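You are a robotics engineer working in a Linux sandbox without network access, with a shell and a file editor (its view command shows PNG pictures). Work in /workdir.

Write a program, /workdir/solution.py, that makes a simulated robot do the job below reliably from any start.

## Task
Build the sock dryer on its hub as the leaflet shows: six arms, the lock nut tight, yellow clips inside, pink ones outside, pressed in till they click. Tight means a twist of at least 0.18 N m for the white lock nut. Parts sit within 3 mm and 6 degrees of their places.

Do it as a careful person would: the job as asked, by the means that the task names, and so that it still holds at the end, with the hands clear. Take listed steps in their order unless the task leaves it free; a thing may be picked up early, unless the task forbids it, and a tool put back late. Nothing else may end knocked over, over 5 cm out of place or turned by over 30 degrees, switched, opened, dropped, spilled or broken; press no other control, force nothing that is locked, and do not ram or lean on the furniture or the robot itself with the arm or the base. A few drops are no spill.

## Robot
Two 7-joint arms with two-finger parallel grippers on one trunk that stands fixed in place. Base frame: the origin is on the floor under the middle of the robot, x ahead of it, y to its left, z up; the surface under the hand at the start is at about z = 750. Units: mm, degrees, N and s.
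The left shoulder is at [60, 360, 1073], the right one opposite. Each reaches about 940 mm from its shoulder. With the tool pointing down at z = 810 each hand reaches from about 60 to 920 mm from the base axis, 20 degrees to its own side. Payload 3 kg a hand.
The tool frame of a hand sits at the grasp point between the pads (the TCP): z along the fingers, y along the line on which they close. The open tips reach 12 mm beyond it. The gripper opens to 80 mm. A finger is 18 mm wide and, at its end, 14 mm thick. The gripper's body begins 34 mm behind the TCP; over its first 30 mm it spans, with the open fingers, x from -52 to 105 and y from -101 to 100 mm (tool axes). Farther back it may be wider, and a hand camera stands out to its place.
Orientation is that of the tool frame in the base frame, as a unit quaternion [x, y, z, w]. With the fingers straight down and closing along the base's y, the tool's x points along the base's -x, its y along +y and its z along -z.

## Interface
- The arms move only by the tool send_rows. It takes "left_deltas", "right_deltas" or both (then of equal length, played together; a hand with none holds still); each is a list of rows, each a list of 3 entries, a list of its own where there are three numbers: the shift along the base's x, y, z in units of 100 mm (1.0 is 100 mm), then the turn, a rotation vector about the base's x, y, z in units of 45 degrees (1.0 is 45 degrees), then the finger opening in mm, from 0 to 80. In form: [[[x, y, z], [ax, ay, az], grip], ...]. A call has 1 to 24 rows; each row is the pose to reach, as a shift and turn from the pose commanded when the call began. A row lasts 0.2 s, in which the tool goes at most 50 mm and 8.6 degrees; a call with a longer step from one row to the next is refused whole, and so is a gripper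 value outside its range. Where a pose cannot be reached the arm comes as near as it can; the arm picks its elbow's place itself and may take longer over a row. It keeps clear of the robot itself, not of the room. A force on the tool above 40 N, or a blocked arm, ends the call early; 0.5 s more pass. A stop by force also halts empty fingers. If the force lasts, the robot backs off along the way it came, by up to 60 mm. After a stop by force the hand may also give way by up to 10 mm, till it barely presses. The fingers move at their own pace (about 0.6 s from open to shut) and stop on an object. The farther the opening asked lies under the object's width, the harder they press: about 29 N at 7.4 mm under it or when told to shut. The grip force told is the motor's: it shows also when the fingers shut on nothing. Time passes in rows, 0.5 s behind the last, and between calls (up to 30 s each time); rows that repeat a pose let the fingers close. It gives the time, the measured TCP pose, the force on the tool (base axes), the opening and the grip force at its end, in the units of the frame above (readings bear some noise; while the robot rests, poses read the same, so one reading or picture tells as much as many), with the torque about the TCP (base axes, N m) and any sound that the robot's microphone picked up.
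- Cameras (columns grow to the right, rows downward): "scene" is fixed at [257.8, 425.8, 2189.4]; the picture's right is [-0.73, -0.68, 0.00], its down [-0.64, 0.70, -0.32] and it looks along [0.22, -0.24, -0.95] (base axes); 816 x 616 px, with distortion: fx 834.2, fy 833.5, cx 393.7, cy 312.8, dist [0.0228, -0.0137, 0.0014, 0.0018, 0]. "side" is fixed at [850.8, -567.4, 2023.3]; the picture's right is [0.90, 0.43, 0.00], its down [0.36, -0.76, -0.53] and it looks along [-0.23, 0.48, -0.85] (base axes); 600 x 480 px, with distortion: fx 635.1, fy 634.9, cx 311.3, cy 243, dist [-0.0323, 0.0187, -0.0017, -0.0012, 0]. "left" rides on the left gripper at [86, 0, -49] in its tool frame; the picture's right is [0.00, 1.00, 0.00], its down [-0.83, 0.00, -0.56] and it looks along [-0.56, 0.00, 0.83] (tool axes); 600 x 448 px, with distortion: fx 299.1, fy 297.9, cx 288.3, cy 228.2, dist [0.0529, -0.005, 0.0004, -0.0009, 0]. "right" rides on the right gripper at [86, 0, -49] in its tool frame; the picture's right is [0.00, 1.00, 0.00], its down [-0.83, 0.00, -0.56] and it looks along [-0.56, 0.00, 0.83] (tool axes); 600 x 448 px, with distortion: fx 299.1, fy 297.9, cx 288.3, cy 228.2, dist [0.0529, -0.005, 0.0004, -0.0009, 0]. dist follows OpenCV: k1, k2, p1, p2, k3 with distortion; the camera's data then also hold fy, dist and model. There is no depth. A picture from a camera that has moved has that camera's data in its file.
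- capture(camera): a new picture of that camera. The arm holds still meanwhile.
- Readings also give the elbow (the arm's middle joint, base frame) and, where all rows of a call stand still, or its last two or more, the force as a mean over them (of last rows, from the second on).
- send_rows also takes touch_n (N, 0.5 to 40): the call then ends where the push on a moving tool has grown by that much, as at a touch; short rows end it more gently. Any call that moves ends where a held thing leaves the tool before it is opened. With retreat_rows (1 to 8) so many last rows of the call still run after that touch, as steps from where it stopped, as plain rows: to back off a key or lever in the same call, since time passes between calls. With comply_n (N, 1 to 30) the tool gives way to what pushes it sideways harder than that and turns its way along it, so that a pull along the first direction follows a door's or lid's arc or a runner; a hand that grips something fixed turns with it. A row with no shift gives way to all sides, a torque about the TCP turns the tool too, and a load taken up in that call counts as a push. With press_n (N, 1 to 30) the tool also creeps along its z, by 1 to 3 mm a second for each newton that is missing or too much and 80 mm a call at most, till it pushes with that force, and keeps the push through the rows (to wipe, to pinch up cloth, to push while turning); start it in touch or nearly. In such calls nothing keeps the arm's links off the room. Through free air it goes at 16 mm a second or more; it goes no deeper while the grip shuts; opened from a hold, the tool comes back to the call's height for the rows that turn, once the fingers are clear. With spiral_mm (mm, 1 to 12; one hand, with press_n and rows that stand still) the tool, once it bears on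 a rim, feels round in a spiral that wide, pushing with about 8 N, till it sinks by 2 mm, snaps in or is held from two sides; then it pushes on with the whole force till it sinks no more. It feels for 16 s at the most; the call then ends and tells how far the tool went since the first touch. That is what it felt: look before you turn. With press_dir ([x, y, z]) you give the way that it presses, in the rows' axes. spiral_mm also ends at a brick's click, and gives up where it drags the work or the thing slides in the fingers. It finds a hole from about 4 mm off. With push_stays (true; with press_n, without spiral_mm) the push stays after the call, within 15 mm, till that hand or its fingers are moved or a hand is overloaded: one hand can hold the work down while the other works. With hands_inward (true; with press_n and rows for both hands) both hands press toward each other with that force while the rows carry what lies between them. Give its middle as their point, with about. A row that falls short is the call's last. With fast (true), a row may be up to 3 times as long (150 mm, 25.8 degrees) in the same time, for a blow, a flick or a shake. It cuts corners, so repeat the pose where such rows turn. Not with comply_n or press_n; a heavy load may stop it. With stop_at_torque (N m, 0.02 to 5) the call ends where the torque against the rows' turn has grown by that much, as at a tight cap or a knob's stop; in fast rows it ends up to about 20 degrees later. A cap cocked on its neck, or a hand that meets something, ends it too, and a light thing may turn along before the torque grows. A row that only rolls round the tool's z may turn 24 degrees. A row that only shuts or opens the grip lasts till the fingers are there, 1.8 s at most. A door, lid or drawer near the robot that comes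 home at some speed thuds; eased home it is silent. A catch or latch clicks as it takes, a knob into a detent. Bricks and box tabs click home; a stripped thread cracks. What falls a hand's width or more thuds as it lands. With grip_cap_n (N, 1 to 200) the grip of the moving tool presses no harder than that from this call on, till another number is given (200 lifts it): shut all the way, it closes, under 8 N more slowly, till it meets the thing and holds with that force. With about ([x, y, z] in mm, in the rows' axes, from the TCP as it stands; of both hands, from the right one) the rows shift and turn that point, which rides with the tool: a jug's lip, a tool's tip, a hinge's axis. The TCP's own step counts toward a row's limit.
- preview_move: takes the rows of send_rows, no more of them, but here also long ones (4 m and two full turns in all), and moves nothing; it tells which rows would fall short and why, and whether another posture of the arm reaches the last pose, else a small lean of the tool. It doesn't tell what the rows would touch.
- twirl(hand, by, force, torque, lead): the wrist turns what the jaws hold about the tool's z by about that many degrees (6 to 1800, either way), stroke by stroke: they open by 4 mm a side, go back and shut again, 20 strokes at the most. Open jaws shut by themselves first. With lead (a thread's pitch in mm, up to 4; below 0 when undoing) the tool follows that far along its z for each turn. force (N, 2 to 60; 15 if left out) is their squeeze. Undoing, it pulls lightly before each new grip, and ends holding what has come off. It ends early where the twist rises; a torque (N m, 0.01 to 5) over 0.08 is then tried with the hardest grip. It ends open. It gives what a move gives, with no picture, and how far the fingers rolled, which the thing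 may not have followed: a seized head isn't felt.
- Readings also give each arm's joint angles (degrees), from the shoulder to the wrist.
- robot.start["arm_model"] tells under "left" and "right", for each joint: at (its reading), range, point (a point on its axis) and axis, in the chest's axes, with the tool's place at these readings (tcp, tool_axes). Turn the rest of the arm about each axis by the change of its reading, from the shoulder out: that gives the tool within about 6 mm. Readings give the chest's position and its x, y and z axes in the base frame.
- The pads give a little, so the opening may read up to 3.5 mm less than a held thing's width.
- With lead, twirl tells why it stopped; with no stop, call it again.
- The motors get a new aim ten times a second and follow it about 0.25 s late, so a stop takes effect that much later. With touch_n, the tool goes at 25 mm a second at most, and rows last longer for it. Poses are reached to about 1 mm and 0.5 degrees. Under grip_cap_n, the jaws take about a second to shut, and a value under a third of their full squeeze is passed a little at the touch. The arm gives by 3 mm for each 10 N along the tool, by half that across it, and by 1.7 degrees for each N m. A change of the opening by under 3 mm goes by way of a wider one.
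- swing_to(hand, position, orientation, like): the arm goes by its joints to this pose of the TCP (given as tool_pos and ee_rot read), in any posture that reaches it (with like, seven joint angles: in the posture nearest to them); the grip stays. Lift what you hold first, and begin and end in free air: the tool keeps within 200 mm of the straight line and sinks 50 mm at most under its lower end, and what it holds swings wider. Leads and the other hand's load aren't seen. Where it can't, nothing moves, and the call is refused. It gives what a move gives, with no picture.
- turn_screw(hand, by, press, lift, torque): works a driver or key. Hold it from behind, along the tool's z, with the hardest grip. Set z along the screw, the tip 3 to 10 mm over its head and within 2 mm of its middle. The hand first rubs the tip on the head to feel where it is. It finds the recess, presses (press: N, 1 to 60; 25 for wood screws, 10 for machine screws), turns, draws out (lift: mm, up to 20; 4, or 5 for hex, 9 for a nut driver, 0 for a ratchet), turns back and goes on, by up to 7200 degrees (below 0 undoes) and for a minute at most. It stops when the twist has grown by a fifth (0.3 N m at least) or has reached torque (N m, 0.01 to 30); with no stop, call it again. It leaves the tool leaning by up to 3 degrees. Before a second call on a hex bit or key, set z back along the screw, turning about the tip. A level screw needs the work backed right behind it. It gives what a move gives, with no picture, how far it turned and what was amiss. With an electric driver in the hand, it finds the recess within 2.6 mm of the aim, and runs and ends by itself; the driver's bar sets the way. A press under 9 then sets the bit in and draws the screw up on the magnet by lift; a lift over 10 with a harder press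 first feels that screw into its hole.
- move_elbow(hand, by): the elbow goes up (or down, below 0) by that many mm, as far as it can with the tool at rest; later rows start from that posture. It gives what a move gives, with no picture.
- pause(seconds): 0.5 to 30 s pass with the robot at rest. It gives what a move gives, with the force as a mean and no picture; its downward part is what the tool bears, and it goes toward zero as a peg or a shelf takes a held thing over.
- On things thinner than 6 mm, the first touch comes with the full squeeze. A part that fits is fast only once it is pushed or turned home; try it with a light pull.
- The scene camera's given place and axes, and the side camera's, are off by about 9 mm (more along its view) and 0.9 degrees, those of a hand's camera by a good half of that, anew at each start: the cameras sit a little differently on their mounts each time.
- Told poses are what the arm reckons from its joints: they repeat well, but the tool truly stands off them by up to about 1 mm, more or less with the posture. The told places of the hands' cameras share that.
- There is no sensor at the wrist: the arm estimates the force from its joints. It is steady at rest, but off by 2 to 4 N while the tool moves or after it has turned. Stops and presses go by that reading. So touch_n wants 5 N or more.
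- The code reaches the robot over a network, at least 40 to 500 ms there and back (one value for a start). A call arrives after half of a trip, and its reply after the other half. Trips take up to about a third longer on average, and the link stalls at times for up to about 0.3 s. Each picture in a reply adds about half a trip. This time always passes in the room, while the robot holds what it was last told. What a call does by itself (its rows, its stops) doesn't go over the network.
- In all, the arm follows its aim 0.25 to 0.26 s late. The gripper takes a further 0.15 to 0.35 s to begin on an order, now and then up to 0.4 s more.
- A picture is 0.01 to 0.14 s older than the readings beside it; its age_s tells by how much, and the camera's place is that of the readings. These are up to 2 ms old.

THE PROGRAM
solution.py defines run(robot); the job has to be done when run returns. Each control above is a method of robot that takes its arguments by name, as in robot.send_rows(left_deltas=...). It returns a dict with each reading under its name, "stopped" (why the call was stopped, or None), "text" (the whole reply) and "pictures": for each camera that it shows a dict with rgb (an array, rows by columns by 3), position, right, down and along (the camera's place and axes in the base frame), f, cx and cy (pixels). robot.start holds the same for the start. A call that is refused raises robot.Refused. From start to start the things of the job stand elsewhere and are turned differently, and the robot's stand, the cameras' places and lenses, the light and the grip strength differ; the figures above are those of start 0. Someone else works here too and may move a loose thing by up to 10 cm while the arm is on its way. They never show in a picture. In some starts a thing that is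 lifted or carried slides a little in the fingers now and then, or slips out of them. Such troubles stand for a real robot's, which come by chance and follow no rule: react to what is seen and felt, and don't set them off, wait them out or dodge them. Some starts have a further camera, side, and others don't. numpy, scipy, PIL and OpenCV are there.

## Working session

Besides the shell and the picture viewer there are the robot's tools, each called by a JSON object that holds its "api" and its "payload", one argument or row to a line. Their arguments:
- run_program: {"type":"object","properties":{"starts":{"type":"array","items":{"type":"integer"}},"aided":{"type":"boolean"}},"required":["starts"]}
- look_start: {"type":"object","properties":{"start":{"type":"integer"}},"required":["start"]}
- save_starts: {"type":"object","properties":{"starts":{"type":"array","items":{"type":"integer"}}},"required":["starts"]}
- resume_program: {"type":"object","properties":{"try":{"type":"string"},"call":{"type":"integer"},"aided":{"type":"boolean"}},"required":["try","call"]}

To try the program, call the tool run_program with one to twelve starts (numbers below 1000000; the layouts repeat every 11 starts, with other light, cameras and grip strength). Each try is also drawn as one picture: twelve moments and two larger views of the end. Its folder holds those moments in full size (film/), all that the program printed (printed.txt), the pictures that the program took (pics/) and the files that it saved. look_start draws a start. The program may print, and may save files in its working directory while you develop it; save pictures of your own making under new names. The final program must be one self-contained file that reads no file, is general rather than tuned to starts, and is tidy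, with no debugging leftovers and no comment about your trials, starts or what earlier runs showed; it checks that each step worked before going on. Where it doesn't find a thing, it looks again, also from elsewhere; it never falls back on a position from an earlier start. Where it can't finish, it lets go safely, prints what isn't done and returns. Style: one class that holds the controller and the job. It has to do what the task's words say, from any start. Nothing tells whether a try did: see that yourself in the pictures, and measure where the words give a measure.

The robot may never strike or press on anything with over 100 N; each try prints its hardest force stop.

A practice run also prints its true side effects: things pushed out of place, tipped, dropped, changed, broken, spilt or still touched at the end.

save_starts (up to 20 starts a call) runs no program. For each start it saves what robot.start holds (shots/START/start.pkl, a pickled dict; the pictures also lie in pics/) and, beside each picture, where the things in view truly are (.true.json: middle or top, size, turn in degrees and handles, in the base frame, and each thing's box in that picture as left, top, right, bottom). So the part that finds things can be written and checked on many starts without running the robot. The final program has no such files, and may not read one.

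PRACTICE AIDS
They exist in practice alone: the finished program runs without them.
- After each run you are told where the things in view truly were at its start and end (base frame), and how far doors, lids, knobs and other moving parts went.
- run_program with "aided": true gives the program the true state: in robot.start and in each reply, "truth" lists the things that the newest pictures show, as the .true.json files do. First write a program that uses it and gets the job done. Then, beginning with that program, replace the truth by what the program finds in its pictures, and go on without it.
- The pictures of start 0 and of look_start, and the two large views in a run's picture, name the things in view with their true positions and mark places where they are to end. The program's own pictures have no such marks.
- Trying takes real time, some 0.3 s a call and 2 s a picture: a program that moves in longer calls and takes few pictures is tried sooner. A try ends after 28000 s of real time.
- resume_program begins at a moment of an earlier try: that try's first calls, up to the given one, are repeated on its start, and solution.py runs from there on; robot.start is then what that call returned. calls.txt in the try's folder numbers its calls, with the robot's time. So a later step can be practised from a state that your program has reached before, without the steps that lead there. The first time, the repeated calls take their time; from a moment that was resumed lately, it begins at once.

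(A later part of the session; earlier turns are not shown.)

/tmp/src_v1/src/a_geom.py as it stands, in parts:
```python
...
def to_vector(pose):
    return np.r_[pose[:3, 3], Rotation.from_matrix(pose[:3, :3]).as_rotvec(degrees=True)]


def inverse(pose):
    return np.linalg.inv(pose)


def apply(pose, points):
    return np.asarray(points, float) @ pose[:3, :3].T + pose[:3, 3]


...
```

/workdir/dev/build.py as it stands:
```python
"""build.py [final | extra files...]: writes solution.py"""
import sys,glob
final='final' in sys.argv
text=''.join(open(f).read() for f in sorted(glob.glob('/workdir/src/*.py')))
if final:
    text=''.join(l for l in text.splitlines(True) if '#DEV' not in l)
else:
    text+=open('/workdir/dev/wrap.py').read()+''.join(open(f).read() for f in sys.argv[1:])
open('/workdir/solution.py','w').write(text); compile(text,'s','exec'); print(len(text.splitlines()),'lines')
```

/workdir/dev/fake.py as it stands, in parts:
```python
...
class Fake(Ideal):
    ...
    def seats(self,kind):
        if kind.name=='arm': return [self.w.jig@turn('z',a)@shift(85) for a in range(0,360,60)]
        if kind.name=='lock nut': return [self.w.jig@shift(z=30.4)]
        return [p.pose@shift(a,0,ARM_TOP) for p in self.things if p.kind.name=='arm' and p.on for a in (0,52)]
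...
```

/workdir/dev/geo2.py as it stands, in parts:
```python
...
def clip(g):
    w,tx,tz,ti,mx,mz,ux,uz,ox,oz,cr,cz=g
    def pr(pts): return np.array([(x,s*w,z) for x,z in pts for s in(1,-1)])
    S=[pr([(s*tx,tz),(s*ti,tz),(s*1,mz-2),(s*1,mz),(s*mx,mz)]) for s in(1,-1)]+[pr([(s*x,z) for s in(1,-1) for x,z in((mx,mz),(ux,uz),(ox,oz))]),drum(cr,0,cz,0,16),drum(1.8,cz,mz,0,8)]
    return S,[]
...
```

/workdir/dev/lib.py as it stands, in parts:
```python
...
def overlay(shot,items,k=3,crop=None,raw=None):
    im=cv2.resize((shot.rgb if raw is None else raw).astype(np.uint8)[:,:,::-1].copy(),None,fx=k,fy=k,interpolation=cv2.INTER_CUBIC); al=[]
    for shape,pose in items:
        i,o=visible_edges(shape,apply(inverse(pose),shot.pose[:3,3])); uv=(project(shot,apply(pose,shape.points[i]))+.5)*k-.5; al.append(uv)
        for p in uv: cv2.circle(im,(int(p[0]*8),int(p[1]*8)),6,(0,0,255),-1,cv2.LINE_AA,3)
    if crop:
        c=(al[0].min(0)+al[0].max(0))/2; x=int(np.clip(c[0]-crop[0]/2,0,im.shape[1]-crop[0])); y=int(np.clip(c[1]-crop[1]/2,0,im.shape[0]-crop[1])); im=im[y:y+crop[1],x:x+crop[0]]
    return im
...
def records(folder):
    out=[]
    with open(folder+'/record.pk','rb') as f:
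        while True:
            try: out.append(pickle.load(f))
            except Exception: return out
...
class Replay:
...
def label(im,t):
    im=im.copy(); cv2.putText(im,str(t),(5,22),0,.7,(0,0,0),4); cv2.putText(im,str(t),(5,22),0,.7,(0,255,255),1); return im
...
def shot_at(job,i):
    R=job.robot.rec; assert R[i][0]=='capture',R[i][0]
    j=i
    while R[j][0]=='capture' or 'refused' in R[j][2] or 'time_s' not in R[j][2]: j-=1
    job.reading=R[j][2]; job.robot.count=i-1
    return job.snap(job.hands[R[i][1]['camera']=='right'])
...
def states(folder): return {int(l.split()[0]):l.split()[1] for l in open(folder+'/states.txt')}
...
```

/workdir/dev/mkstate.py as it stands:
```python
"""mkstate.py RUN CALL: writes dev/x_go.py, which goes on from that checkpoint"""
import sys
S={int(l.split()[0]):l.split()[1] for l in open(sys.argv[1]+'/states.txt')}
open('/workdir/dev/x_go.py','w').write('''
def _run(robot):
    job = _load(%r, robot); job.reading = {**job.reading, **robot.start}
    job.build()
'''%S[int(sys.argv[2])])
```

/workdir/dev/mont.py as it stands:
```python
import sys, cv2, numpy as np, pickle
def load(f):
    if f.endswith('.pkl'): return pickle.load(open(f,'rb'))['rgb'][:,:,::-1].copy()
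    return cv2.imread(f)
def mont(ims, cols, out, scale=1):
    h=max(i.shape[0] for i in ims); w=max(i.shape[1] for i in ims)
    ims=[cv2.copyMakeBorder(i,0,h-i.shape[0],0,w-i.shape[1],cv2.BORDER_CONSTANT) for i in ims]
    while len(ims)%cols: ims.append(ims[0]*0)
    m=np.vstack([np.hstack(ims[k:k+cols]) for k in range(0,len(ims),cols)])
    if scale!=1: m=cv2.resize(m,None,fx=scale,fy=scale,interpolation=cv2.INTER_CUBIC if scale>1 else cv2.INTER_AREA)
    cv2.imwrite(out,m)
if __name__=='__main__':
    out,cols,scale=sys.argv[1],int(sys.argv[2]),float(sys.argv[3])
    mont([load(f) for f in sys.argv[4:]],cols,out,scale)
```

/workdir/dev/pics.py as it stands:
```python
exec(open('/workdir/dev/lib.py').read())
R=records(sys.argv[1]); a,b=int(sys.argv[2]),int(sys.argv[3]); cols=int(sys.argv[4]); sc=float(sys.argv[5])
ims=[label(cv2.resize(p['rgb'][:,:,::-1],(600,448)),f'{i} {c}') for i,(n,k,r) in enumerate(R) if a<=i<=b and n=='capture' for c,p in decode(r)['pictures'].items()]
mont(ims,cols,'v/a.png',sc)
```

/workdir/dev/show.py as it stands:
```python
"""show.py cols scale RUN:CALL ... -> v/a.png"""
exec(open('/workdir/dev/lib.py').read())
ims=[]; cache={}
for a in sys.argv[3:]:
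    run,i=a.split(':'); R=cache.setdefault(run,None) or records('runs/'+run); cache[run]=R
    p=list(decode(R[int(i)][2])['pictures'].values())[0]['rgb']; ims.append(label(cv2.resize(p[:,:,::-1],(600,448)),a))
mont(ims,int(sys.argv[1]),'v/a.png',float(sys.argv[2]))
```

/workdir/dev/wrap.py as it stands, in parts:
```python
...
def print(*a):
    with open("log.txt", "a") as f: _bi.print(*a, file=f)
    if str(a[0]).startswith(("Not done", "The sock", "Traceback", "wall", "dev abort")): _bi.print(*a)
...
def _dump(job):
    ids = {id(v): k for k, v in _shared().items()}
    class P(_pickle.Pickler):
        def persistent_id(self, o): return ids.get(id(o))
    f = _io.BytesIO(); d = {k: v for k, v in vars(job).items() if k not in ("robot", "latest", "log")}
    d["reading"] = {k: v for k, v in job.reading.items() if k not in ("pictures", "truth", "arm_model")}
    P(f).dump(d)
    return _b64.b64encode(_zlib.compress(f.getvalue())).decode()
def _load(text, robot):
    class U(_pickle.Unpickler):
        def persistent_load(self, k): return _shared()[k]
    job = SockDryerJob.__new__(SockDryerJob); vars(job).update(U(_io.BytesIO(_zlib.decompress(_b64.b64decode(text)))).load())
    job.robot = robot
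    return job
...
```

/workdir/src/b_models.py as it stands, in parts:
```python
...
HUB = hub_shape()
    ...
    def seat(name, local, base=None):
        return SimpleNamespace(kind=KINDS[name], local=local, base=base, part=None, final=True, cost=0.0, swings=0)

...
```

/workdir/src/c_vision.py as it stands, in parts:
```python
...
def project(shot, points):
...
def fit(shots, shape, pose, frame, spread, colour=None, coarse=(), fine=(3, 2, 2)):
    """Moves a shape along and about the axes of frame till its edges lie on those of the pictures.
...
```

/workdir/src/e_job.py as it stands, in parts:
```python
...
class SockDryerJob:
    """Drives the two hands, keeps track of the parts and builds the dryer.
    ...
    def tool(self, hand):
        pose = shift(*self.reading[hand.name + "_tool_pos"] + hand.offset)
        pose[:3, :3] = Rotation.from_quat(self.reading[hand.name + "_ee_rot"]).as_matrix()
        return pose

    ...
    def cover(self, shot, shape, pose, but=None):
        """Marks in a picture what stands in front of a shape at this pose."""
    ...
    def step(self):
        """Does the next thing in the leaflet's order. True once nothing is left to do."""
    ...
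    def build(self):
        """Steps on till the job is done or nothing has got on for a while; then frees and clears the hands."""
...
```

View /workdir/v/a.png

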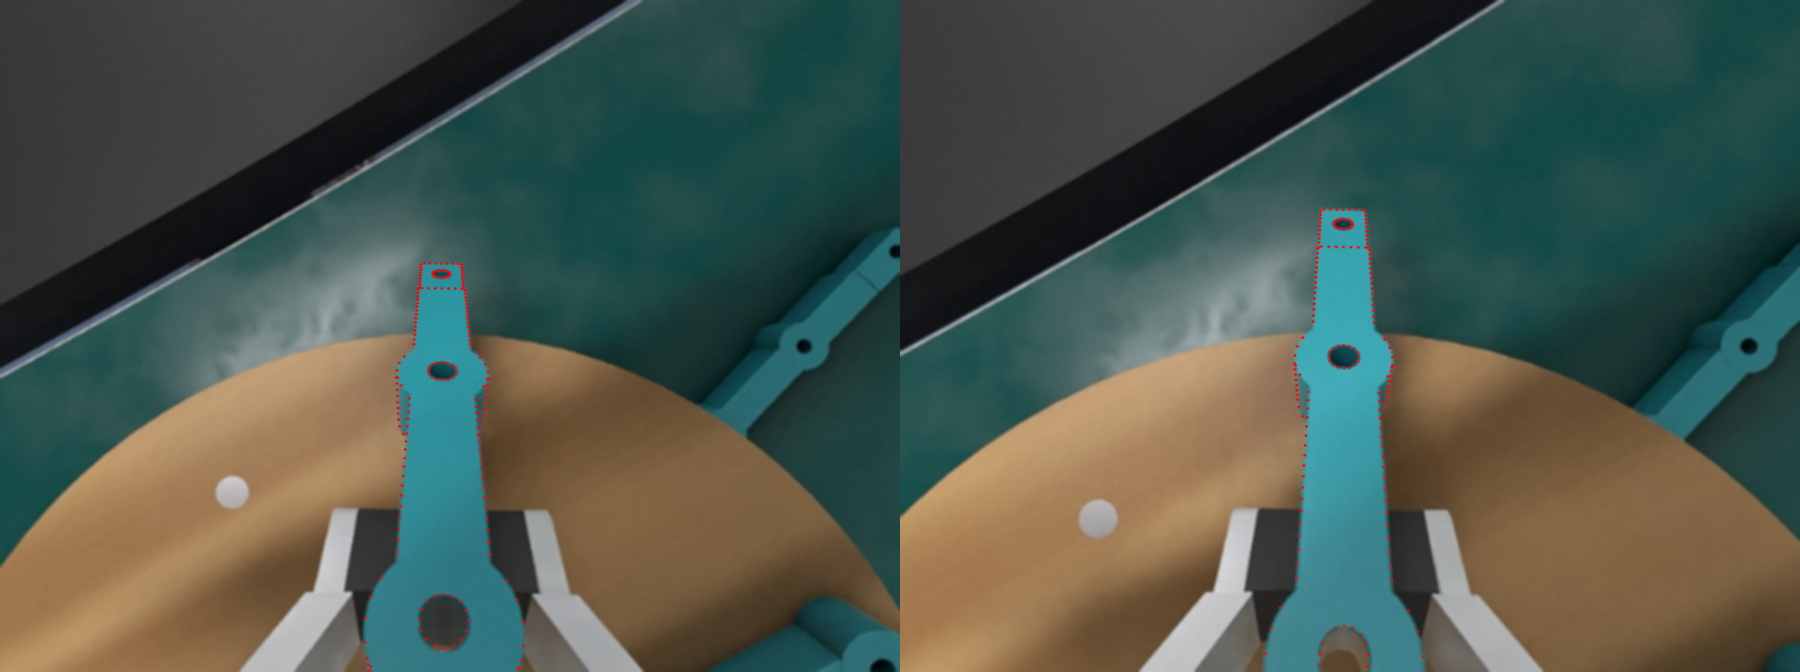

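```bash
cd /workdir && cat > dev/mkmid.py <<'E'
"""mkmid.py RUN CALL: like mkstate, for a moment between checkpoints (replays up to it)"""
exec(open('/workdir/dev/lib.py').read())
run,call=sys.argv[1],int(sys.argv[2])
S={int(l.split()[0]):l.split()[1] for l in open(run+'/states.txt')}
rob=Replay(run,call); rob.count=max(c for c in S if c<=call); job=_load(S[rob.count],rob); SockDryerJob.checkpoint=lambda s:None
try: job.step()
except End: pass
open('/workdir/dev/x_go.py','w').write('''
def _run(robot):
    job = _load(%r, robot); job.reading = {**job.reading, **robot.start}
    %s
    job.build()
'''%(_dump(job),sys.argv[3] if len(sys.argv)>3 else 'pass'))
E
python3 dev/mkmid.py runs/039_start84 50 '_LIMIT["stop"] = lambda job, n: n >= 3' | cut -c1-120; python3 dev/build.py dev/x_go.py
```

```text
[45] PICK arm left [227. 204. 750.   0.   0. 130.] site (26, 0, 11.7) [0. 1. 0.] lean 34 twist 0 cost 63
[47]   hover [-0.19 -1.3  -0.13 -0.1  -0.    0.15] d 135.99 known True
[48]   grip 13.2 32.3 [-0.4  0.8  0.5] [-0.39  0.25 -0.32  0.17 -0.13  0.02]
[49]   to seat [347.  93.] cost 63
2151 lines
```

{"api": "resume_program", "payload": {
  "try": "039_start84",
  "call": 50
}}

```text
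start 84: the program ran to its end; ended at 193 s after 34 calls; force stops 0; side effects: none; picture: runs/040_start84/film.png
truly, at the start (base frame, mm): teal dryer arm middle [226.0, 202.0, 758.0], turned 129.0 degrees; teal dryer arm middle [371.0, 269.0, 758.0], turned -73.0 degrees; teal dryer arm middle [326.0, 410.0, 758.0], turned 45.0 degrees; teal dryer arm middle [576.0, 295.0, 758.0], turned 9.0 degrees; teal dryer arm middle [580.0, 147.0, 758.0], turned -85.0 degrees; teal dryer arm middle [569.0, 375.0, 758.0], turned 7.0 degrees; yellow swivel clip middle [291.0, -217.0, 788.0], turned -5.0 degrees; yellow swivel clip middle [299.0, -262.0, 788.0], turned 6.0 degrees; yellow swivel clip middle [306.0, -306.0, 788.0], turned 17.0 degrees; yellow swivel clip middle [337.0, -210.0, 788.0], turned -2.0 degrees; yellow swivel clip middle [344.0, -254.0, 788.0], turned 9.0 degrees; yellow swivel clip middle [352.0, -299.0, 788.0], turned 20.0 degrees; pink swivel clip middle [461.0, -166.0, 788.0], turned -22.0 degrees; pink swivel clip middle [456.0, -211.0, 788.0], turned -11.0 degrees; pink swivel clip middle [450.0, -255.0, 788.0], turned 0.0 degrees; pink swivel clip middle [507.0, -171.0, 788.0], turned -19.0 degrees
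truly, at the end (base frame, mm): teal dryer arm middle [349.0, 94.0, 836.0], turned 148.0 degrees; teal dryer arm middle [371.0, 269.0, 758.0], turned -73.0 degrees; teal dryer arm middle [422.0, 134.0, 836.0], turned 89.0 degrees; teal dryer arm middle [576.0, 295.0, 758.0], turned 9.0 degrees; teal dryer arm middle [580.0, 147.0, 758.0], turned -85.0 degrees; teal dryer arm middle [491.0, 6.0, 836.0], turned -32.0 degrees; yellow swivel clip middle [291.0, -217.0, 788.0], turned -5.0 degrees; yellow swivel clip middle [299.0, -262.0, 788.0], turned 6.0 degrees; yellow swivel clip middle [306.0, -306.0, 788.0], turned 17.0 degrees; yellow swivel clip middle [337.0, -210.0, 788.0], turned -2.0 degrees; yellow swivel clip middle [344.0, -254.0, 788.0], turned 9.0 degrees; yellow swivel clip middle [352.0, -299.0, 788.0], turned 20.0 degrees; pink swivel clip middle [461.0, -166.0, 788.0], turned -22.0 degrees; pink swivel clip middle [456.0, -211.0, 788.0], turned -11.0 degrees; pink swivel clip middle [450.0, -255.0, 788.0], turned 0.0 degrees; pink swivel clip middle [507.0, -171.0, 788.0], turned -19.0 degrees
dev abort at 3 mounted
wall 105 cpu 14
```

```bash
cd /workdir && grep -v "hub \|elbow" runs/040_start84/log.txt | head -32 | cut -c1-150; python3 dev/mkstate.py runs/039_start84 106; sed -i 's/    job.build()/    _LIMIT["stop"] = lambda job, n: job.stage is not KINDS["arm"]\n    job.build()/' dev/x_go.py; python3 dev/build.py dev/x_go.py
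```

```text
[0 122s]   to seat [347.  93.] cost 0
[2 123s]   SWUNG? [  5.84   0.27   9.06  -0.3  125.51  -0.25] 0.81 0.81 against 0.04 0.26
[2 123s]   load [  5.84   0.27   9.06  -0.3  125.51  -0.25] score 0.81 merit -0.36 0.81
Planning anew: the arm sits in the fingers otherwise than planned.
[2 123s] HAND OVER arm to right site (-24, 0, 11.7) [0. 1. 0.] lean 12 cost 7 131 [ 0.27 -0.58 -0.77] [-0.27  0.58 -0.77]
[4 134s]   SWUNG? [-1.5  -0.03  1.44 -0.    1.75  0.14] 0.26 0.26 against 0.33 0.33
[4 134s]   load [-0.22 -0.02  0.22 -0.03  0.16  0.08] score 0.33 merit 0.33 0.33
[8 145s]   grip 13.2 31.9 [-1.  -0.7  0.7] [ 0.45 -0.62  0.17 -0.    0.03  0.08]
[10 148s]   to seat [347.  93.] cost 134
[13 156s]   load [-1.69 -0.06  1.08  0.1  -0.89 -0.19] score 0.66 merit 0.66 0.66
[15 157s]   load [ 0.09  0.03 -0.09  0.08  0.16 -0.06] score 0.8 merit 0.8 0.8
[16 160s]   insert [ 0.17  0.54 -0.18] F [-3.7 -2.3  0.1] 
[19 164s]   seen arm [-0.02 -1.66  0.   -1.57] score 0.8 view 0.98 col 0.94
[19 164s] PICK arm left [570. 375. 750.  -0.  -0.   7.] site (-24, 0, 11.7) [0. 1. 0.] lean 0 twist 0 cost 8
[24 177s]   hover [-0.17 -0.14 -0.   -0.   -0.   -0.04] d 140.97 known True
[25 181s]   grip 13.2 32.2 [0.2 1.3 0.3] [-0.16  0.84  0.27 -0.1  -0.23  0.03]
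[26 182s]   to seat [492.   5.] cost 8
[28 186s]   load [-0.29  0.15 -0.34  0.05 -0.32 -0.3 ] score 0.58 merit 0.58 0.58
[30 187s]   load [-0.1   0.03  0.04 -0.02 -0.05 -0.05] score 0.72 merit 0.72 0.72
[31 191s]   insert [ 1.37 -0.69 -0.25] F [-3.4  1.6  7.9] 
[34 193s]   seen arm [ 0.14 -1.29  0.   -1.34] score 0.81 view 1.0 col 0.95
dev abort at 3 mounted
wall 105 cpu 14
2151 lines
```

{"api": "resume_program", "payload": {
  "try": "039_start84",
  "call": 106
}}

```text
start 84: the program ran to its end; ended at 324 s after 39 calls; force stops 0; side effects: none; picture: runs/041_start84/film.png
truly, at the start (base frame, mm): teal dryer arm middle [226.0, 202.0, 758.0], turned 129.0 degrees; teal dryer arm middle [371.0, 269.0, 758.0], turned -73.0 degrees; teal dryer arm middle [326.0, 410.0, 758.0], turned 45.0 degrees; teal dryer arm middle [576.0, 295.0, 758.0], turned 9.0 degrees; teal dryer arm middle [580.0, 147.0, 758.0], turned -85.0 degrees; teal dryer arm middle [569.0, 375.0, 758.0], turned 7.0 degrees; yellow swivel clip middle [291.0, -217.0, 788.0], turned -5.0 degrees; yellow swivel clip middle [299.0, -262.0, 788.0], turned 6.0 degrees; yellow swivel clip middle [306.0, -306.0, 788.0], turned 17.0 degrees; yellow swivel clip middle [337.0, -210.0, 788.0], turned -2.0 degrees; yellow swivel clip middle [344.0, -254.0, 788.0], turned 9.0 degrees; yellow swivel clip middle [352.0, -299.0, 788.0], turned 20.0 degrees; pink swivel clip middle [461.0, -166.0, 788.0], turned -22.0 degrees; pink swivel clip middle [456.0, -211.0, 788.0], turned -11.0 degrees; pink swivel clip middle [450.0, -255.0, 788.0], turned 0.0 degrees; pink swivel clip middle [507.0, -171.0, 788.0], turned -19.0 degrees
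truly, at the end (base frame, mm): teal dryer arm middle [349.0, 95.0, 836.0], turned 148.0 degrees; teal dryer arm middle [417.0, -34.0, 836.0], turned -92.0 degrees; teal dryer arm middle [422.0, 134.0, 836.0], turned 89.0 degrees; teal dryer arm middle [494.0, 89.0, 836.0], turned 28.0 degrees; teal dryer arm middle [348.0, 11.0, 841.0], turned -152.0 degrees; teal dryer arm middle [491.0, 6.0, 836.0], turned -32.0 degrees; yellow swivel clip middle [291.0, -217.0, 788.0], turned -5.0 degrees; yellow swivel clip middle [299.0, -262.0, 788.0], turned 6.0 degrees; yellow swivel clip middle [306.0, -306.0, 788.0], turned 17.0 degrees; yellow swivel clip middle [337.0, -210.0, 788.0], turned -2.0 degrees; yellow swivel clip middle [344.0, -254.0, 788.0], turned 9.0 degrees; yellow swivel clip middle [352.0, -299.0, 788.0], turned 20.0 degrees; pink swivel clip middle [461.0, -166.0, 788.0], turned -22.0 degrees; pink swivel clip middle [456.0, -211.0, 788.0], turned -11.0 degrees; pink swivel clip middle [450.0, -255.0, 788.0], turned 0.0 degrees; pink swivel clip middle [507.0, -171.0, 788.0], turned -19.0 degrees
dev abort at 6 mounted
wall 116 cpu 23
```

```bash
cd /workdir; grep -v "elbow" runs/041_start84/log.txt | head -48 | cut -c1-140; python3 dev/pics.py runs/041_start84 0 40 4 0.75
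```

```text
[2 226s]   hub [-0.19  0.1  -1.42] score 0.77 view 0.59
[2 226s]   yaw -0.8
[2 226s]   seen arm [-0.26 -1.3   0.   -1.62] score 0.76 view 1.0 col 0.95
[2 226s]   seen arm [-0.39 -0.2  -0.   -0.63] score 0.72 view 0.94 col 0.93
[2 226s]   seen arm [ 0.56 -0.26  0.    0.85] score 0.17 view 0.95 col 0.51
Planning anew: the arm does not sit in its place.
[4 229s] look [348.  93. 828.] [1, 0, 0, 0]
[13 251s] EXAMINED arm [288. 131. 840.] [ 294.03  125.82  843.72 -173.06   48.45    0.03] score 0.86 0.86
[13 251s] PICK arm left [ 294.  126.  844. -173.   48.    0.] site (-24, 0, 11.7) [0. 1. 0.] lean 12 twist 0 cost 15
[17 275s]   hover [ 0.06 -0.1   0.01 -0.   -0.    0.01] d 139.13 known True
[18 278s]   grip 13.2 32.2 [ 0.4 -1.7 -0.5] [-0.33  0.1  -0.21  0.4  -0.    0.04]
[19 280s] HAND OVER arm to right site (26, 0, 11.7) [0. 1. 0.] lean 24 cost 32 218 [-0.11 -0.95 -0.29] [-0.11  0.95 -0.29]
[21 289s]   load [-0.23  0.18  0.49 -0.03 -0.49  0.17] score 0.56 merit 0.56 0.56
[25 300s]   grip 13.2 32.0 [-1.1 -1.3  1.4] [-0.2  -0.3  -0.68  0.14 -0.    0.17]
[27 302s]   to seat [347.  95.] cost 229
[31 314s]   load [ 0.07  0.02  1.36 -0.02 -0.4   0.12] score 0.68 merit 0.65 0.65
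[31 314s]   hub [-0.32 -0.25 -0.89] score 0.63 view 0.23
[33 315s]   load [-0.01 -0.06  0.03  0.03  0.05  0.06] score 0.69 merit 0.69 0.69
[33 315s]   hub [-0.56 -0.43 -1.05] score 0.79 view 0.16
[34 319s]   insert [ 0.28  0.26 -0.32] F [-2.  -0.3  6.1] 
[37 322s]   seen arm [-0.22 -1.38 -0.   -1.51] score 0.84 view 1.0 col 0.97
[39 324s]   hub [ 0.16 -0.01 -0.9 ] score 0.79 view 0.51
[39 324s]   yaw -1.09
[39 324s]   seen arm [-0.41 -1.41 -0.   -1.21] score 0.71 view 0.94 col 0.92
[39 324s]   seen arm [-0.52 -0.08 -0.   -0.29] score 0.71 view 1.0 col 0.93
[39 324s]   seen arm [-0.17 -1.34  0.   -1.06] score 0.73 view 0.94 col 0.93
[39 324s]   seen arm [-1.27 -1.99 -0.    0.12] score 0.76 view 0.96 col 0.94
[39 324s]   seen arm [ 0.25 -1.11  0.   -1.3 ] score 0.73 view 0.95 col 0.95
[39 324s]   seen arm [-0.17 -1.1   0.01 -0.97] score 0.81 view 0.94 col 0.96
dev abort at 6 mounted
wall 116 cpu 23
```

View /workdir/v/a.png

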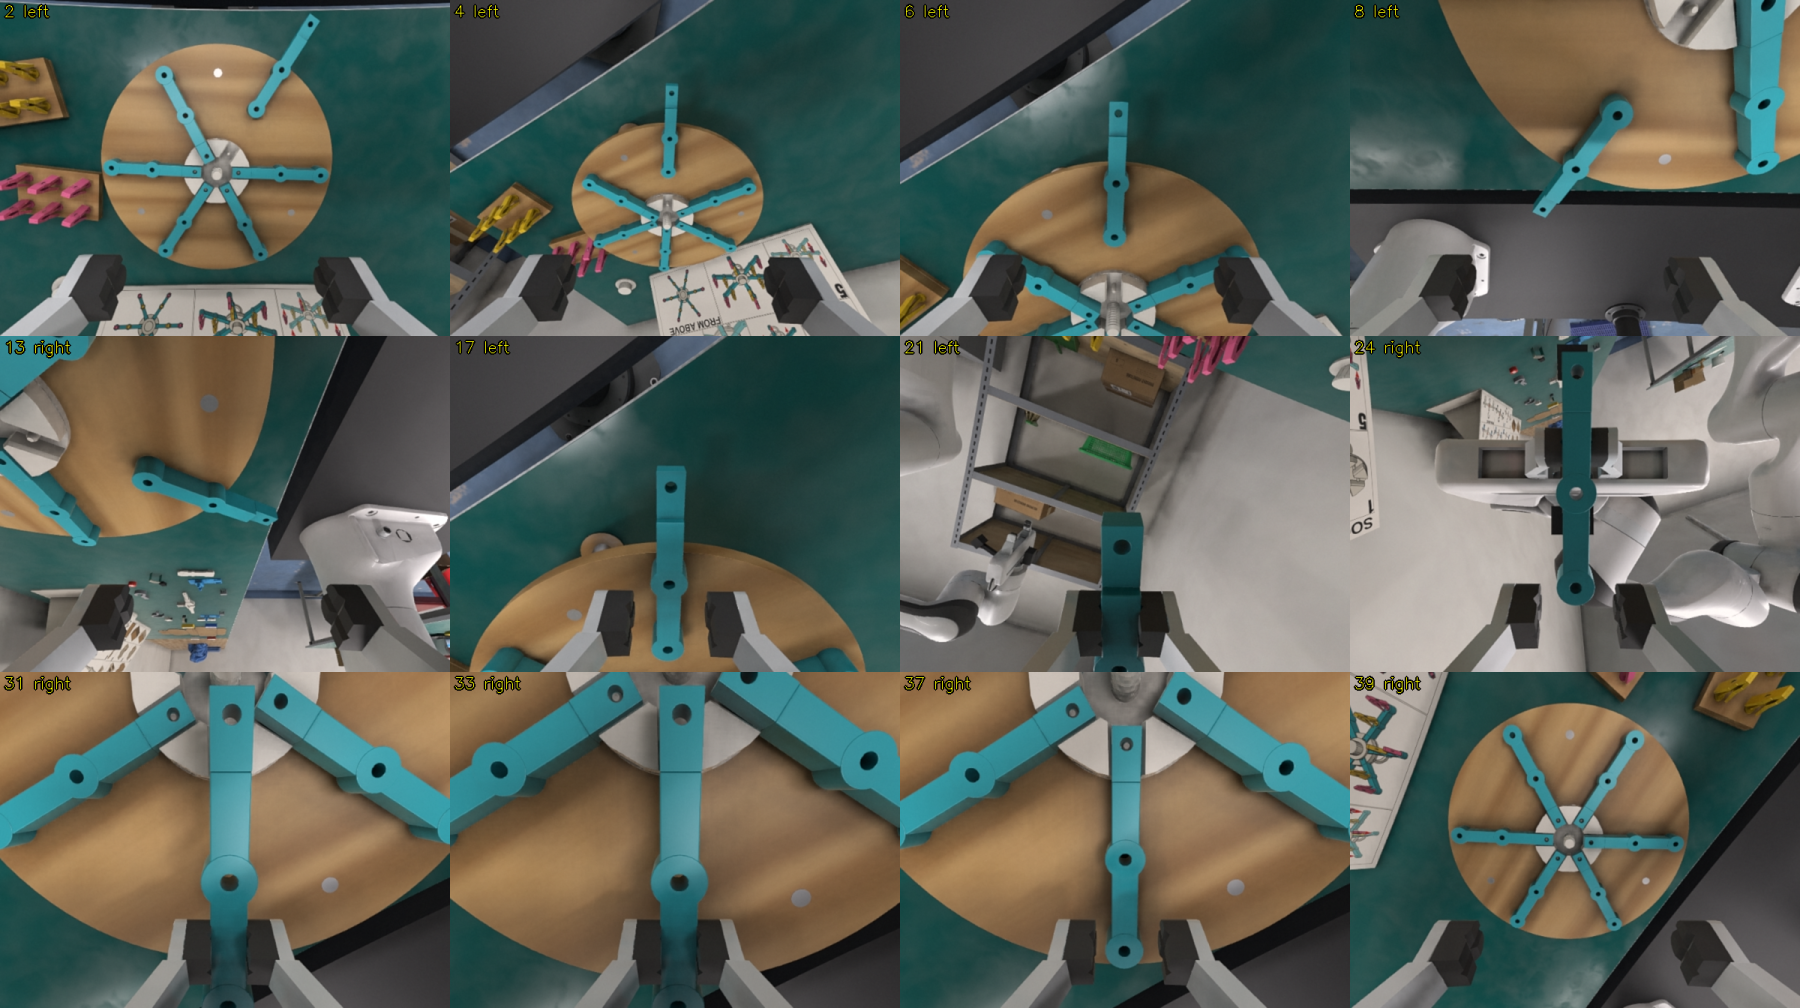

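```bash
cd /workdir && cat > dev/t38.py <<'E'
exec(open('/workdir/dev/lib.py').read())
ims=[]
for run,c0,calls in (('runs/039_start84',106,(106,)),('runs/041_start84',0,(2,4,6,8,13,31,39))):
    S={int(l.split()[0]):l.split()[1] for l in open(run+'/states.txt')}
    job=_load(S[c0],Replay(run)); seat=job.seats[3]
    for c in calls:
        shot=shot_at(job,c); pose=seat.part.pose
        uv=project(shot,apply(pose,[(-50,0,15)]))[0]
        im=overlay(shot,[(seat.kind.shape,pose)],3); x,y=np.clip(uv*3-225,0,[1800-450,1344-450]).astype(int)
        ims.append(label(im[y:y+450,x:x+450],c))
mont(ims,4,'v/a.png',1)
R=records('runs/041_start84')
for i,(n,k,r) in enumerate(R[:32]):
    if n!='capture' and 'time_s' in r: print(i,n,np.round(r['left_tool_pos']),np.round(r['right_tool_pos']),r.get('heard'),r['stopped'])
E
python3 dev/t38.py
```

```text
0 start [368.  22. 892.] [ 270. -460. 1230.] None None
1 send_rows [ 413.   50. 1060.] [ 270. -460. 1230.] None None
3 send_rows [ 257.  145. 1060.] [ 270. -459. 1230.] None None
5 send_rows [295. 126. 950.] [ 270. -460. 1230.] None None
7 send_rows [308. 130. 948.] [ 270. -460. 1229.] None None
9 send_rows [ 274.  427. 1203.] [ 270. -460. 1230.] None None
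10 send_rows [ 270.  459. 1230.] [ 270. -460. 1230.] None None
11 send_rows [ 270.  459. 1230.] [287.  74. 934.] None None
12 send_rows [ 270.  459. 1230.] [287.  74. 934.] None None
14 send_rows [ 270.  459. 1230.] [ 270. -444. 1221.] None None
15 send_rows [ 270.  459. 1230.] [ 270. -460. 1230.] None None
16 send_rows [282. 132. 883.] [ 271. -460. 1230.] None None
18 send_rows [275. 137. 844.] [ 270. -460. 1230.] None None
19 send_rows [281. 133. 883.] [ 270. -460. 1230.] None None
20 send_rows [454.  23. 992.] [ 270. -460. 1230.] None None
22 send_rows [454.  23. 992.] [ 482. -104. 1070.] None None
23 send_rows [454.  23. 992.] [ 474.  -37. 1049.] None None
25 send_rows [454.  23. 992.] [ 470.   -0. 1038.] None None
26 send_rows [454.  23. 992.] [ 471.   -0. 1038.] None None
27 send_rows [ 463.  108. 1019.] [ 471.   -0. 1038.] None None
28 send_rows [ 270.  459. 1231.] [ 471.   -0. 1038.] None None
29 send_rows [ 270.  459. 1230.] [ 471.   -0. 1038.] None None
30 send_rows [ 270.  459. 1230.] [324. 109. 886.] None None
```

View /workdir/v/a.png

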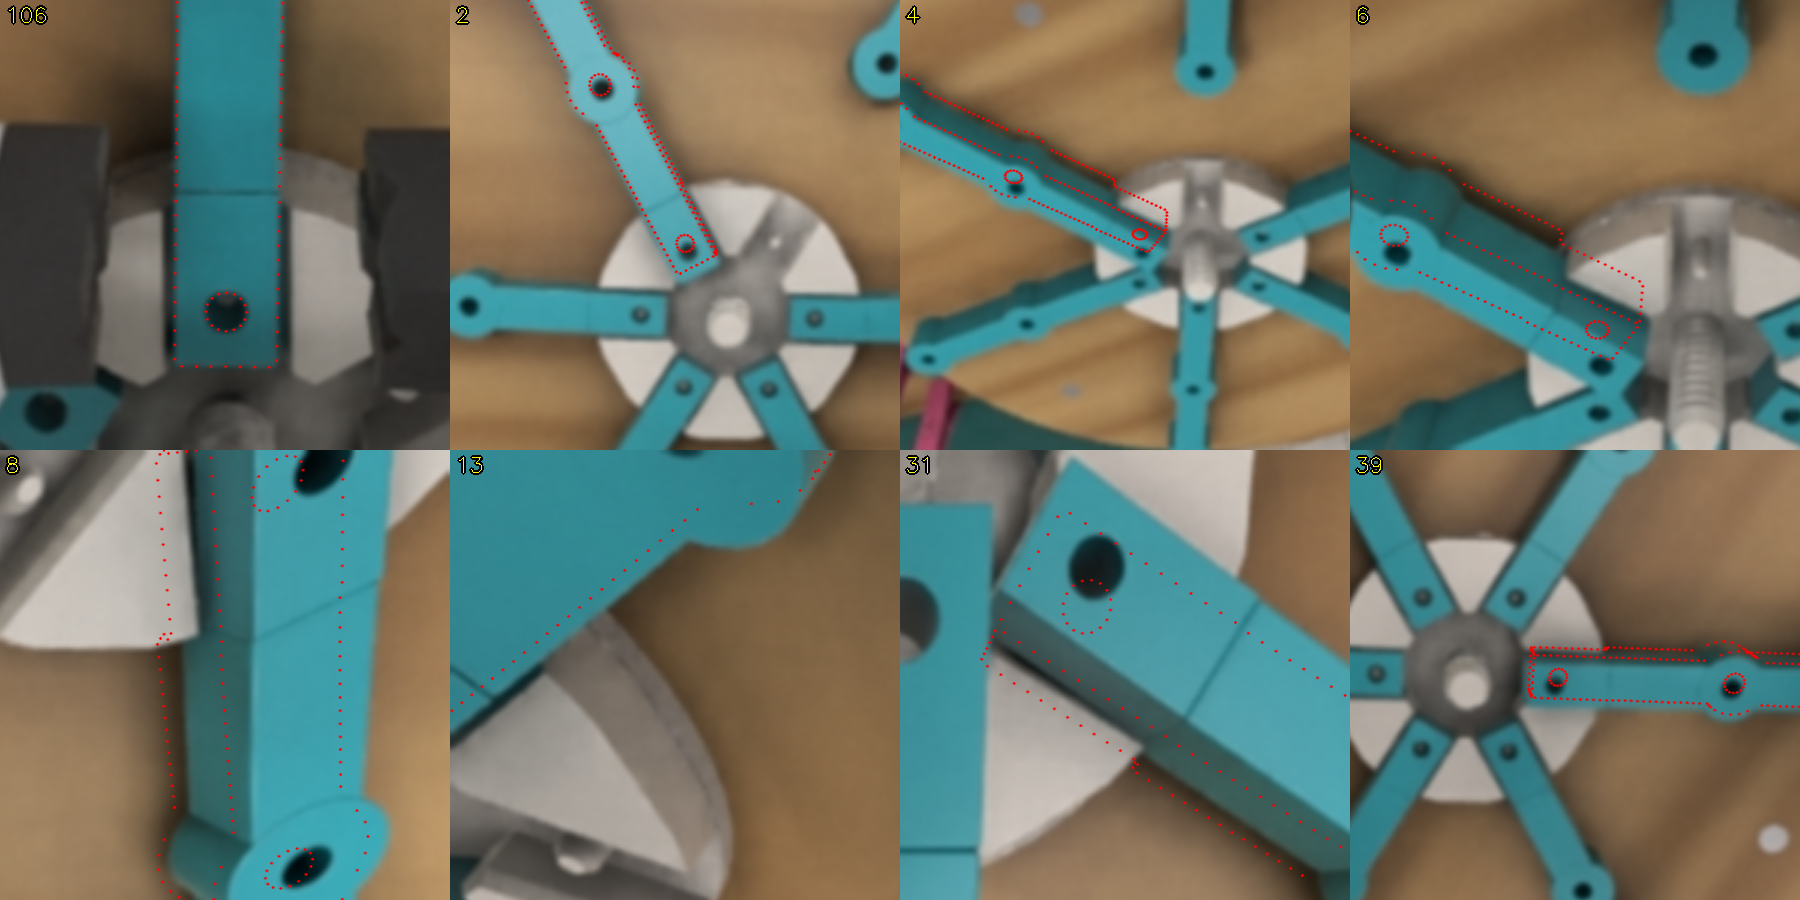

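```bash
cd /workdir && python3 dev/show.py 4 0.75 039_start84:106 041_start84:0 032_start1054:71 038_start1066:108; grep -E "^\[(9[0-9]|10[0-9]) |^    \[10[0-9]\]" runs/038_start1066/log.txt | cut -c1-150 | tail -12; grep -E "^\[(6[0-9]|7[01]) |^    \[6[0-9]\]" runs/032_start1054/log.txt | cut -c1-150 | tail -8;  grep -m12 -E "seen arm" runs/038_start1066/log.txt | tail -6;  grep -m12 -E "seen arm" runs/032_start1054/log.txt | tail -6
```

```text
[96 200s]   hover [ 0.71 -0.47 -0.    0.   -0.    0.17] d 146.87 known True
[97 204s]   grip 13.3 44.1 [-1.   0.2  0. ] [-0.18 -0.17  0.17 -0.34  0.13  0.09]
[98 206s]   to seat [597. -90.] cost 4
[101 212s]   load [ 0.03  0.36  0.02  0.05 -0.35  0.41] score 0.85 merit 0.85 0.85
[101 212s]   hub [-0.21 -0.55 -1.39] score 0.65 view 0.59
[103 214s]   load [-0.16  0.02  0.14  0.   -0.19  0.02] score 0.83 merit 0.83 0.83
[103 214s]   hub [ 0.24 -0.42  0.21] score 0.32 view 0.55
    [104] send_rows: stopped in row 11 (left hand): the force on the tool changed by as much as was asked | 
[104 217s]   insert [ 0.24 -0.34  8.08] F [-2.7 -7.9  1.9] 
    [105] send_rows:  | the left tool went since the first touch: [-0.1, -4.0, -0.1]
[105 235s]   insert [-0.76 -4.24 -0.62] F [ 3.  -3.4 10.1] 
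[108 238s]   seen arm [1.14 2.38 0.   2.76] score 0.36 view 1.0 col 0.9
[66 159s]   load [-0.48  0.02 -0.26  0.02 -0.06 -0.16] score 0.85 merit 0.85 0.85
[66 159s]   hub [0.68 0.5  0.34] score 0.46 view 0.64
    [67] send_rows: stopped in row 11 (left hand): the force on the tool changed by as much as was asked | 
[67 162s]   insert [ 1.03 -0.3   7.64] F [-2.7 -3.   1.3] 
    [68] send_rows: stopped in row 3 (left hand): it sank and bears again, or is held from two sides | the left tool went since the first touch: [-2.7
[68 168s]   insert [-1.97 -3.   -0.46] F [-3.2 -2.7  0.5] 
[71 171s]   seen arm [ 0.62 -0.09  0.   -0.16] score 0.34 view 1.0 col 0.91
[71 171s] PICK arm left [ 587.  174.  750.    0.   -0. -105.] site (-24, 0, 11.7) [0. 1. 0.] lean 0 twist 0 cost 0
[110 241s]   seen arm [ 0.44 -0.57 -0.   -0.73] score 0.92 view 1.0 col 0.98
[110 241s]   seen arm [ 0.39 -1.05  0.   -0.71] score 0.77 view 0.94 col 0.95
[110 241s]   seen arm [-0.18 -1.02  0.   -0.67] score 0.72 view 0.93 col 0.92
[110 241s]   seen arm [ 0.13  0.76 -0.    0.88] score 0.77 view 1.0 col 0.94
[110 241s]   seen arm [-0.54 -0.27 -0.   -0.42] score 0.68 view 0.94 col 0.92
[110 241s]   seen arm [ 0.05  0.02  0.01 -0.52] score 0.75 view 0.94 col 0.93
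[106 266s]   seen arm [ 0.31 -1.59 -0.   -1.56] score 0.8 view 1.0 col 0.96
[106 266s]   seen arm [-0.53 -1.71  0.   -1.89] score 0.72 view 0.94 col 0.92
[106 266s]   seen arm [-0.07 -1.57 -0.   -1.76] score 0.72 view 0.94 col 0.9
[106 266s]   seen arm [ 0.42 -1.32 -0.   -1.32] score 0.9 view 1.0 col 0.97
[106 266s]   seen arm [ 0.33 -1.68 -0.   -1.51] score 0.8 view 0.94 col 0.92
[106 266s]   seen arm [-0.52 -0.46 -0.   -0.48] score 0.7 view 0.93 col 0.9
```

View /workdir/v/a.png

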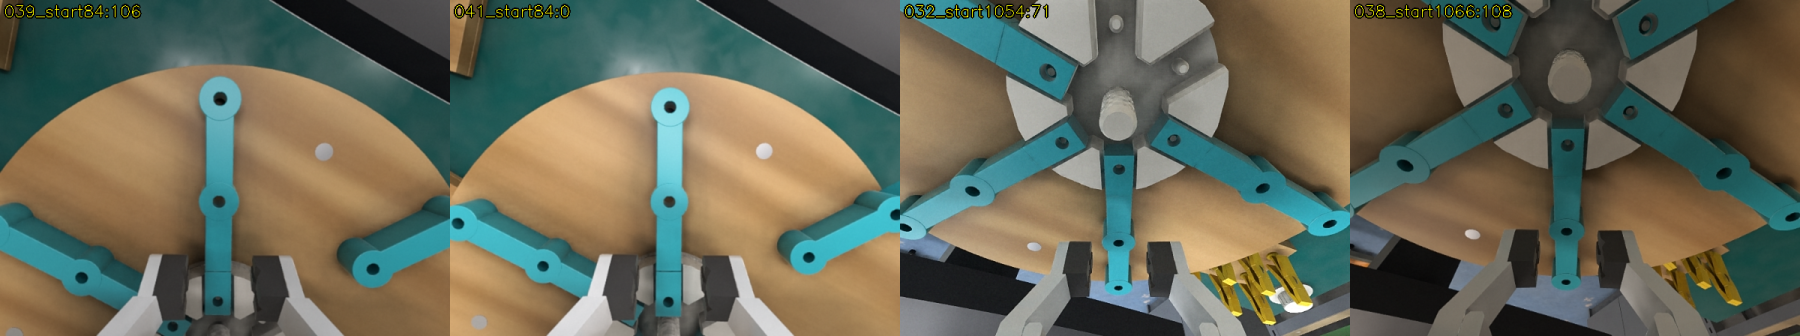

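```bash
cd /workdir && cat > dev/t39.py <<'E'
exec(open('/workdir/dev/lib.py').read())
ims=[]
for run,calls in (('runs/038_start1066',(101,103,108)),('runs/032_start1054',(66,71))):
    S={int(l.split()[0]):l.split()[1] for l in open(run+'/states.txt')}
    job=_load(S[max(c for c in S if c<calls[0])],Replay(run))
    for c in calls:
        shot=shot_at(job,c); job.cover(shot,HUB,job.hub)
        R=job.robot.rec; pic=list(R[c][2]['pictures'].values())[0]
        pose,a=fit([shot],HUB,job.hub,job.hub,(5,5,2,.01,.01,3),None,(16,12,8,5,3))
        print(c,'free fit',to_vector(inverse(job.hub)@pose),a,'world',(pose-job.hub)[:3,3],'age',pic.get('age_s'),'cam tool',shot.tool[:3,3],'read',job.tool(job.hands[0])[:3,3],np.array(R[c-1][2]['left_joint angles']),R[c-1][2]['left_ft_force'])
        if c<105: ims.append(label(overlay(shot,[(HUB,job.hub)],1),c))
mont(ims,3,'v/a.png',1)
E
python3 dev/t39.py; grep -n "^def fit" -A22 src/c_vision.py
```

```text
101 free fit [-1.08 -0.7  -0.27 -0.   -0.   -0.31] 0.6639998463972487 world [-0.6  -1.13 -0.27] age 0.051 cam tool [618.21 -78.26 882.56] read [618.2  -78.5  882.63] [ 12.4  45.9  33.   86.4 -28.1  55.9 -98.7] [1.3, 6.9, -1.1]
103 free fit [-1.32 -0.92 -0.1  -0.   -0.   -0.27] 0.5922290399287191 world [-0.71 -1.44 -0.1 ] age 0.041 cam tool [618.24 -78.57 862.89] read [618.1  -78.6  862.93] [ 13.2  47.5  31.9  86.3 -29.3  54.5 -98. ] [2.1, 7.1, -0.8]
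108 free fit [-1.83 -0.93 -0.11  0.    0.    0.9 ] 0.6872582854566778 world [-1.15 -1.7  -0.11] age 0.033 cam tool [613.55 -84.98 877.01] read [613.6  -85.   876.73] [ 13.9  46.3  31.9  86.1 -27.6  55.7 -95.7] [-1.0, 0.8, 0.7]
66 free fit [-1.16 -0.93 -0.34  0.   -0.   -0.1 ] 0.656311397377417 world [-0.53 -1.39 -0.34] age 0.02 cam tool [567.34 -77.96 862.75] read [567.1  -78.2  862.68] [ 21.7  38.   21.6  98.6 -17.7  46.7 -99.7] [1.9, 1.3, 0.1]
71 free fit [-2.42 -1.25 -0.35  0.   -0.   -0.1 ] 0.7376115056459375 world [-1.46 -2.3  -0.35] age 0.037 cam tool [566.94 -80.13 878.15] read [566.9  -80.4  878.28] [ 20.9  36.7  22.7  98.4 -17.2  48.1 -99.9] [-0.2, 0.1, -0.4]
104:def fit(shots, shape, pose, frame, spread, colour=None, coarse=(), fine=(3, 2, 2)):
105-    """Moves a shape along and about the axes of frame till its edges lie on those of the pictures.
106-
107-    Returns the pose and the share of its edges that the pictures confirm."""
108-    rest, change = inverse(frame) @ pose, np.zeros(6)
109-    for reach, mask in [(reach, colour) for reach in coarse] + [(reach, None) for reach in fine]:
110-        found = [match_edges(shot, shape, frame @ from_vector(change) @ rest, reach, mask) for shot in shots]
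111-        weight = np.concatenate([each.weight for each in found])
112-        if len(weight) < 12:
113-            return pose, 0.0
114-
115-        def residuals(vector):
116-            moved = frame @ from_vector(vector) @ rest
117-            return np.concatenate([misfit(each, moved) for each in found])
118-
119-        change = improve(residuals, weight, change, spread, reach / 3)
120-    agreement = np.exp(-0.5 * (residuals(change) / 0.8) ** 2) * (weight > 0)
121-    return frame @ from_vector(change) @ rest, float(agreement.mean())
122-
123-
124-def tints(shot):
125-    """Logarithms of red and of blue over green, which shade and exposure hardly change."""
126-    red, green, blue = np.log(shot.rgb + 3).transpose(2, 0, 1)
```

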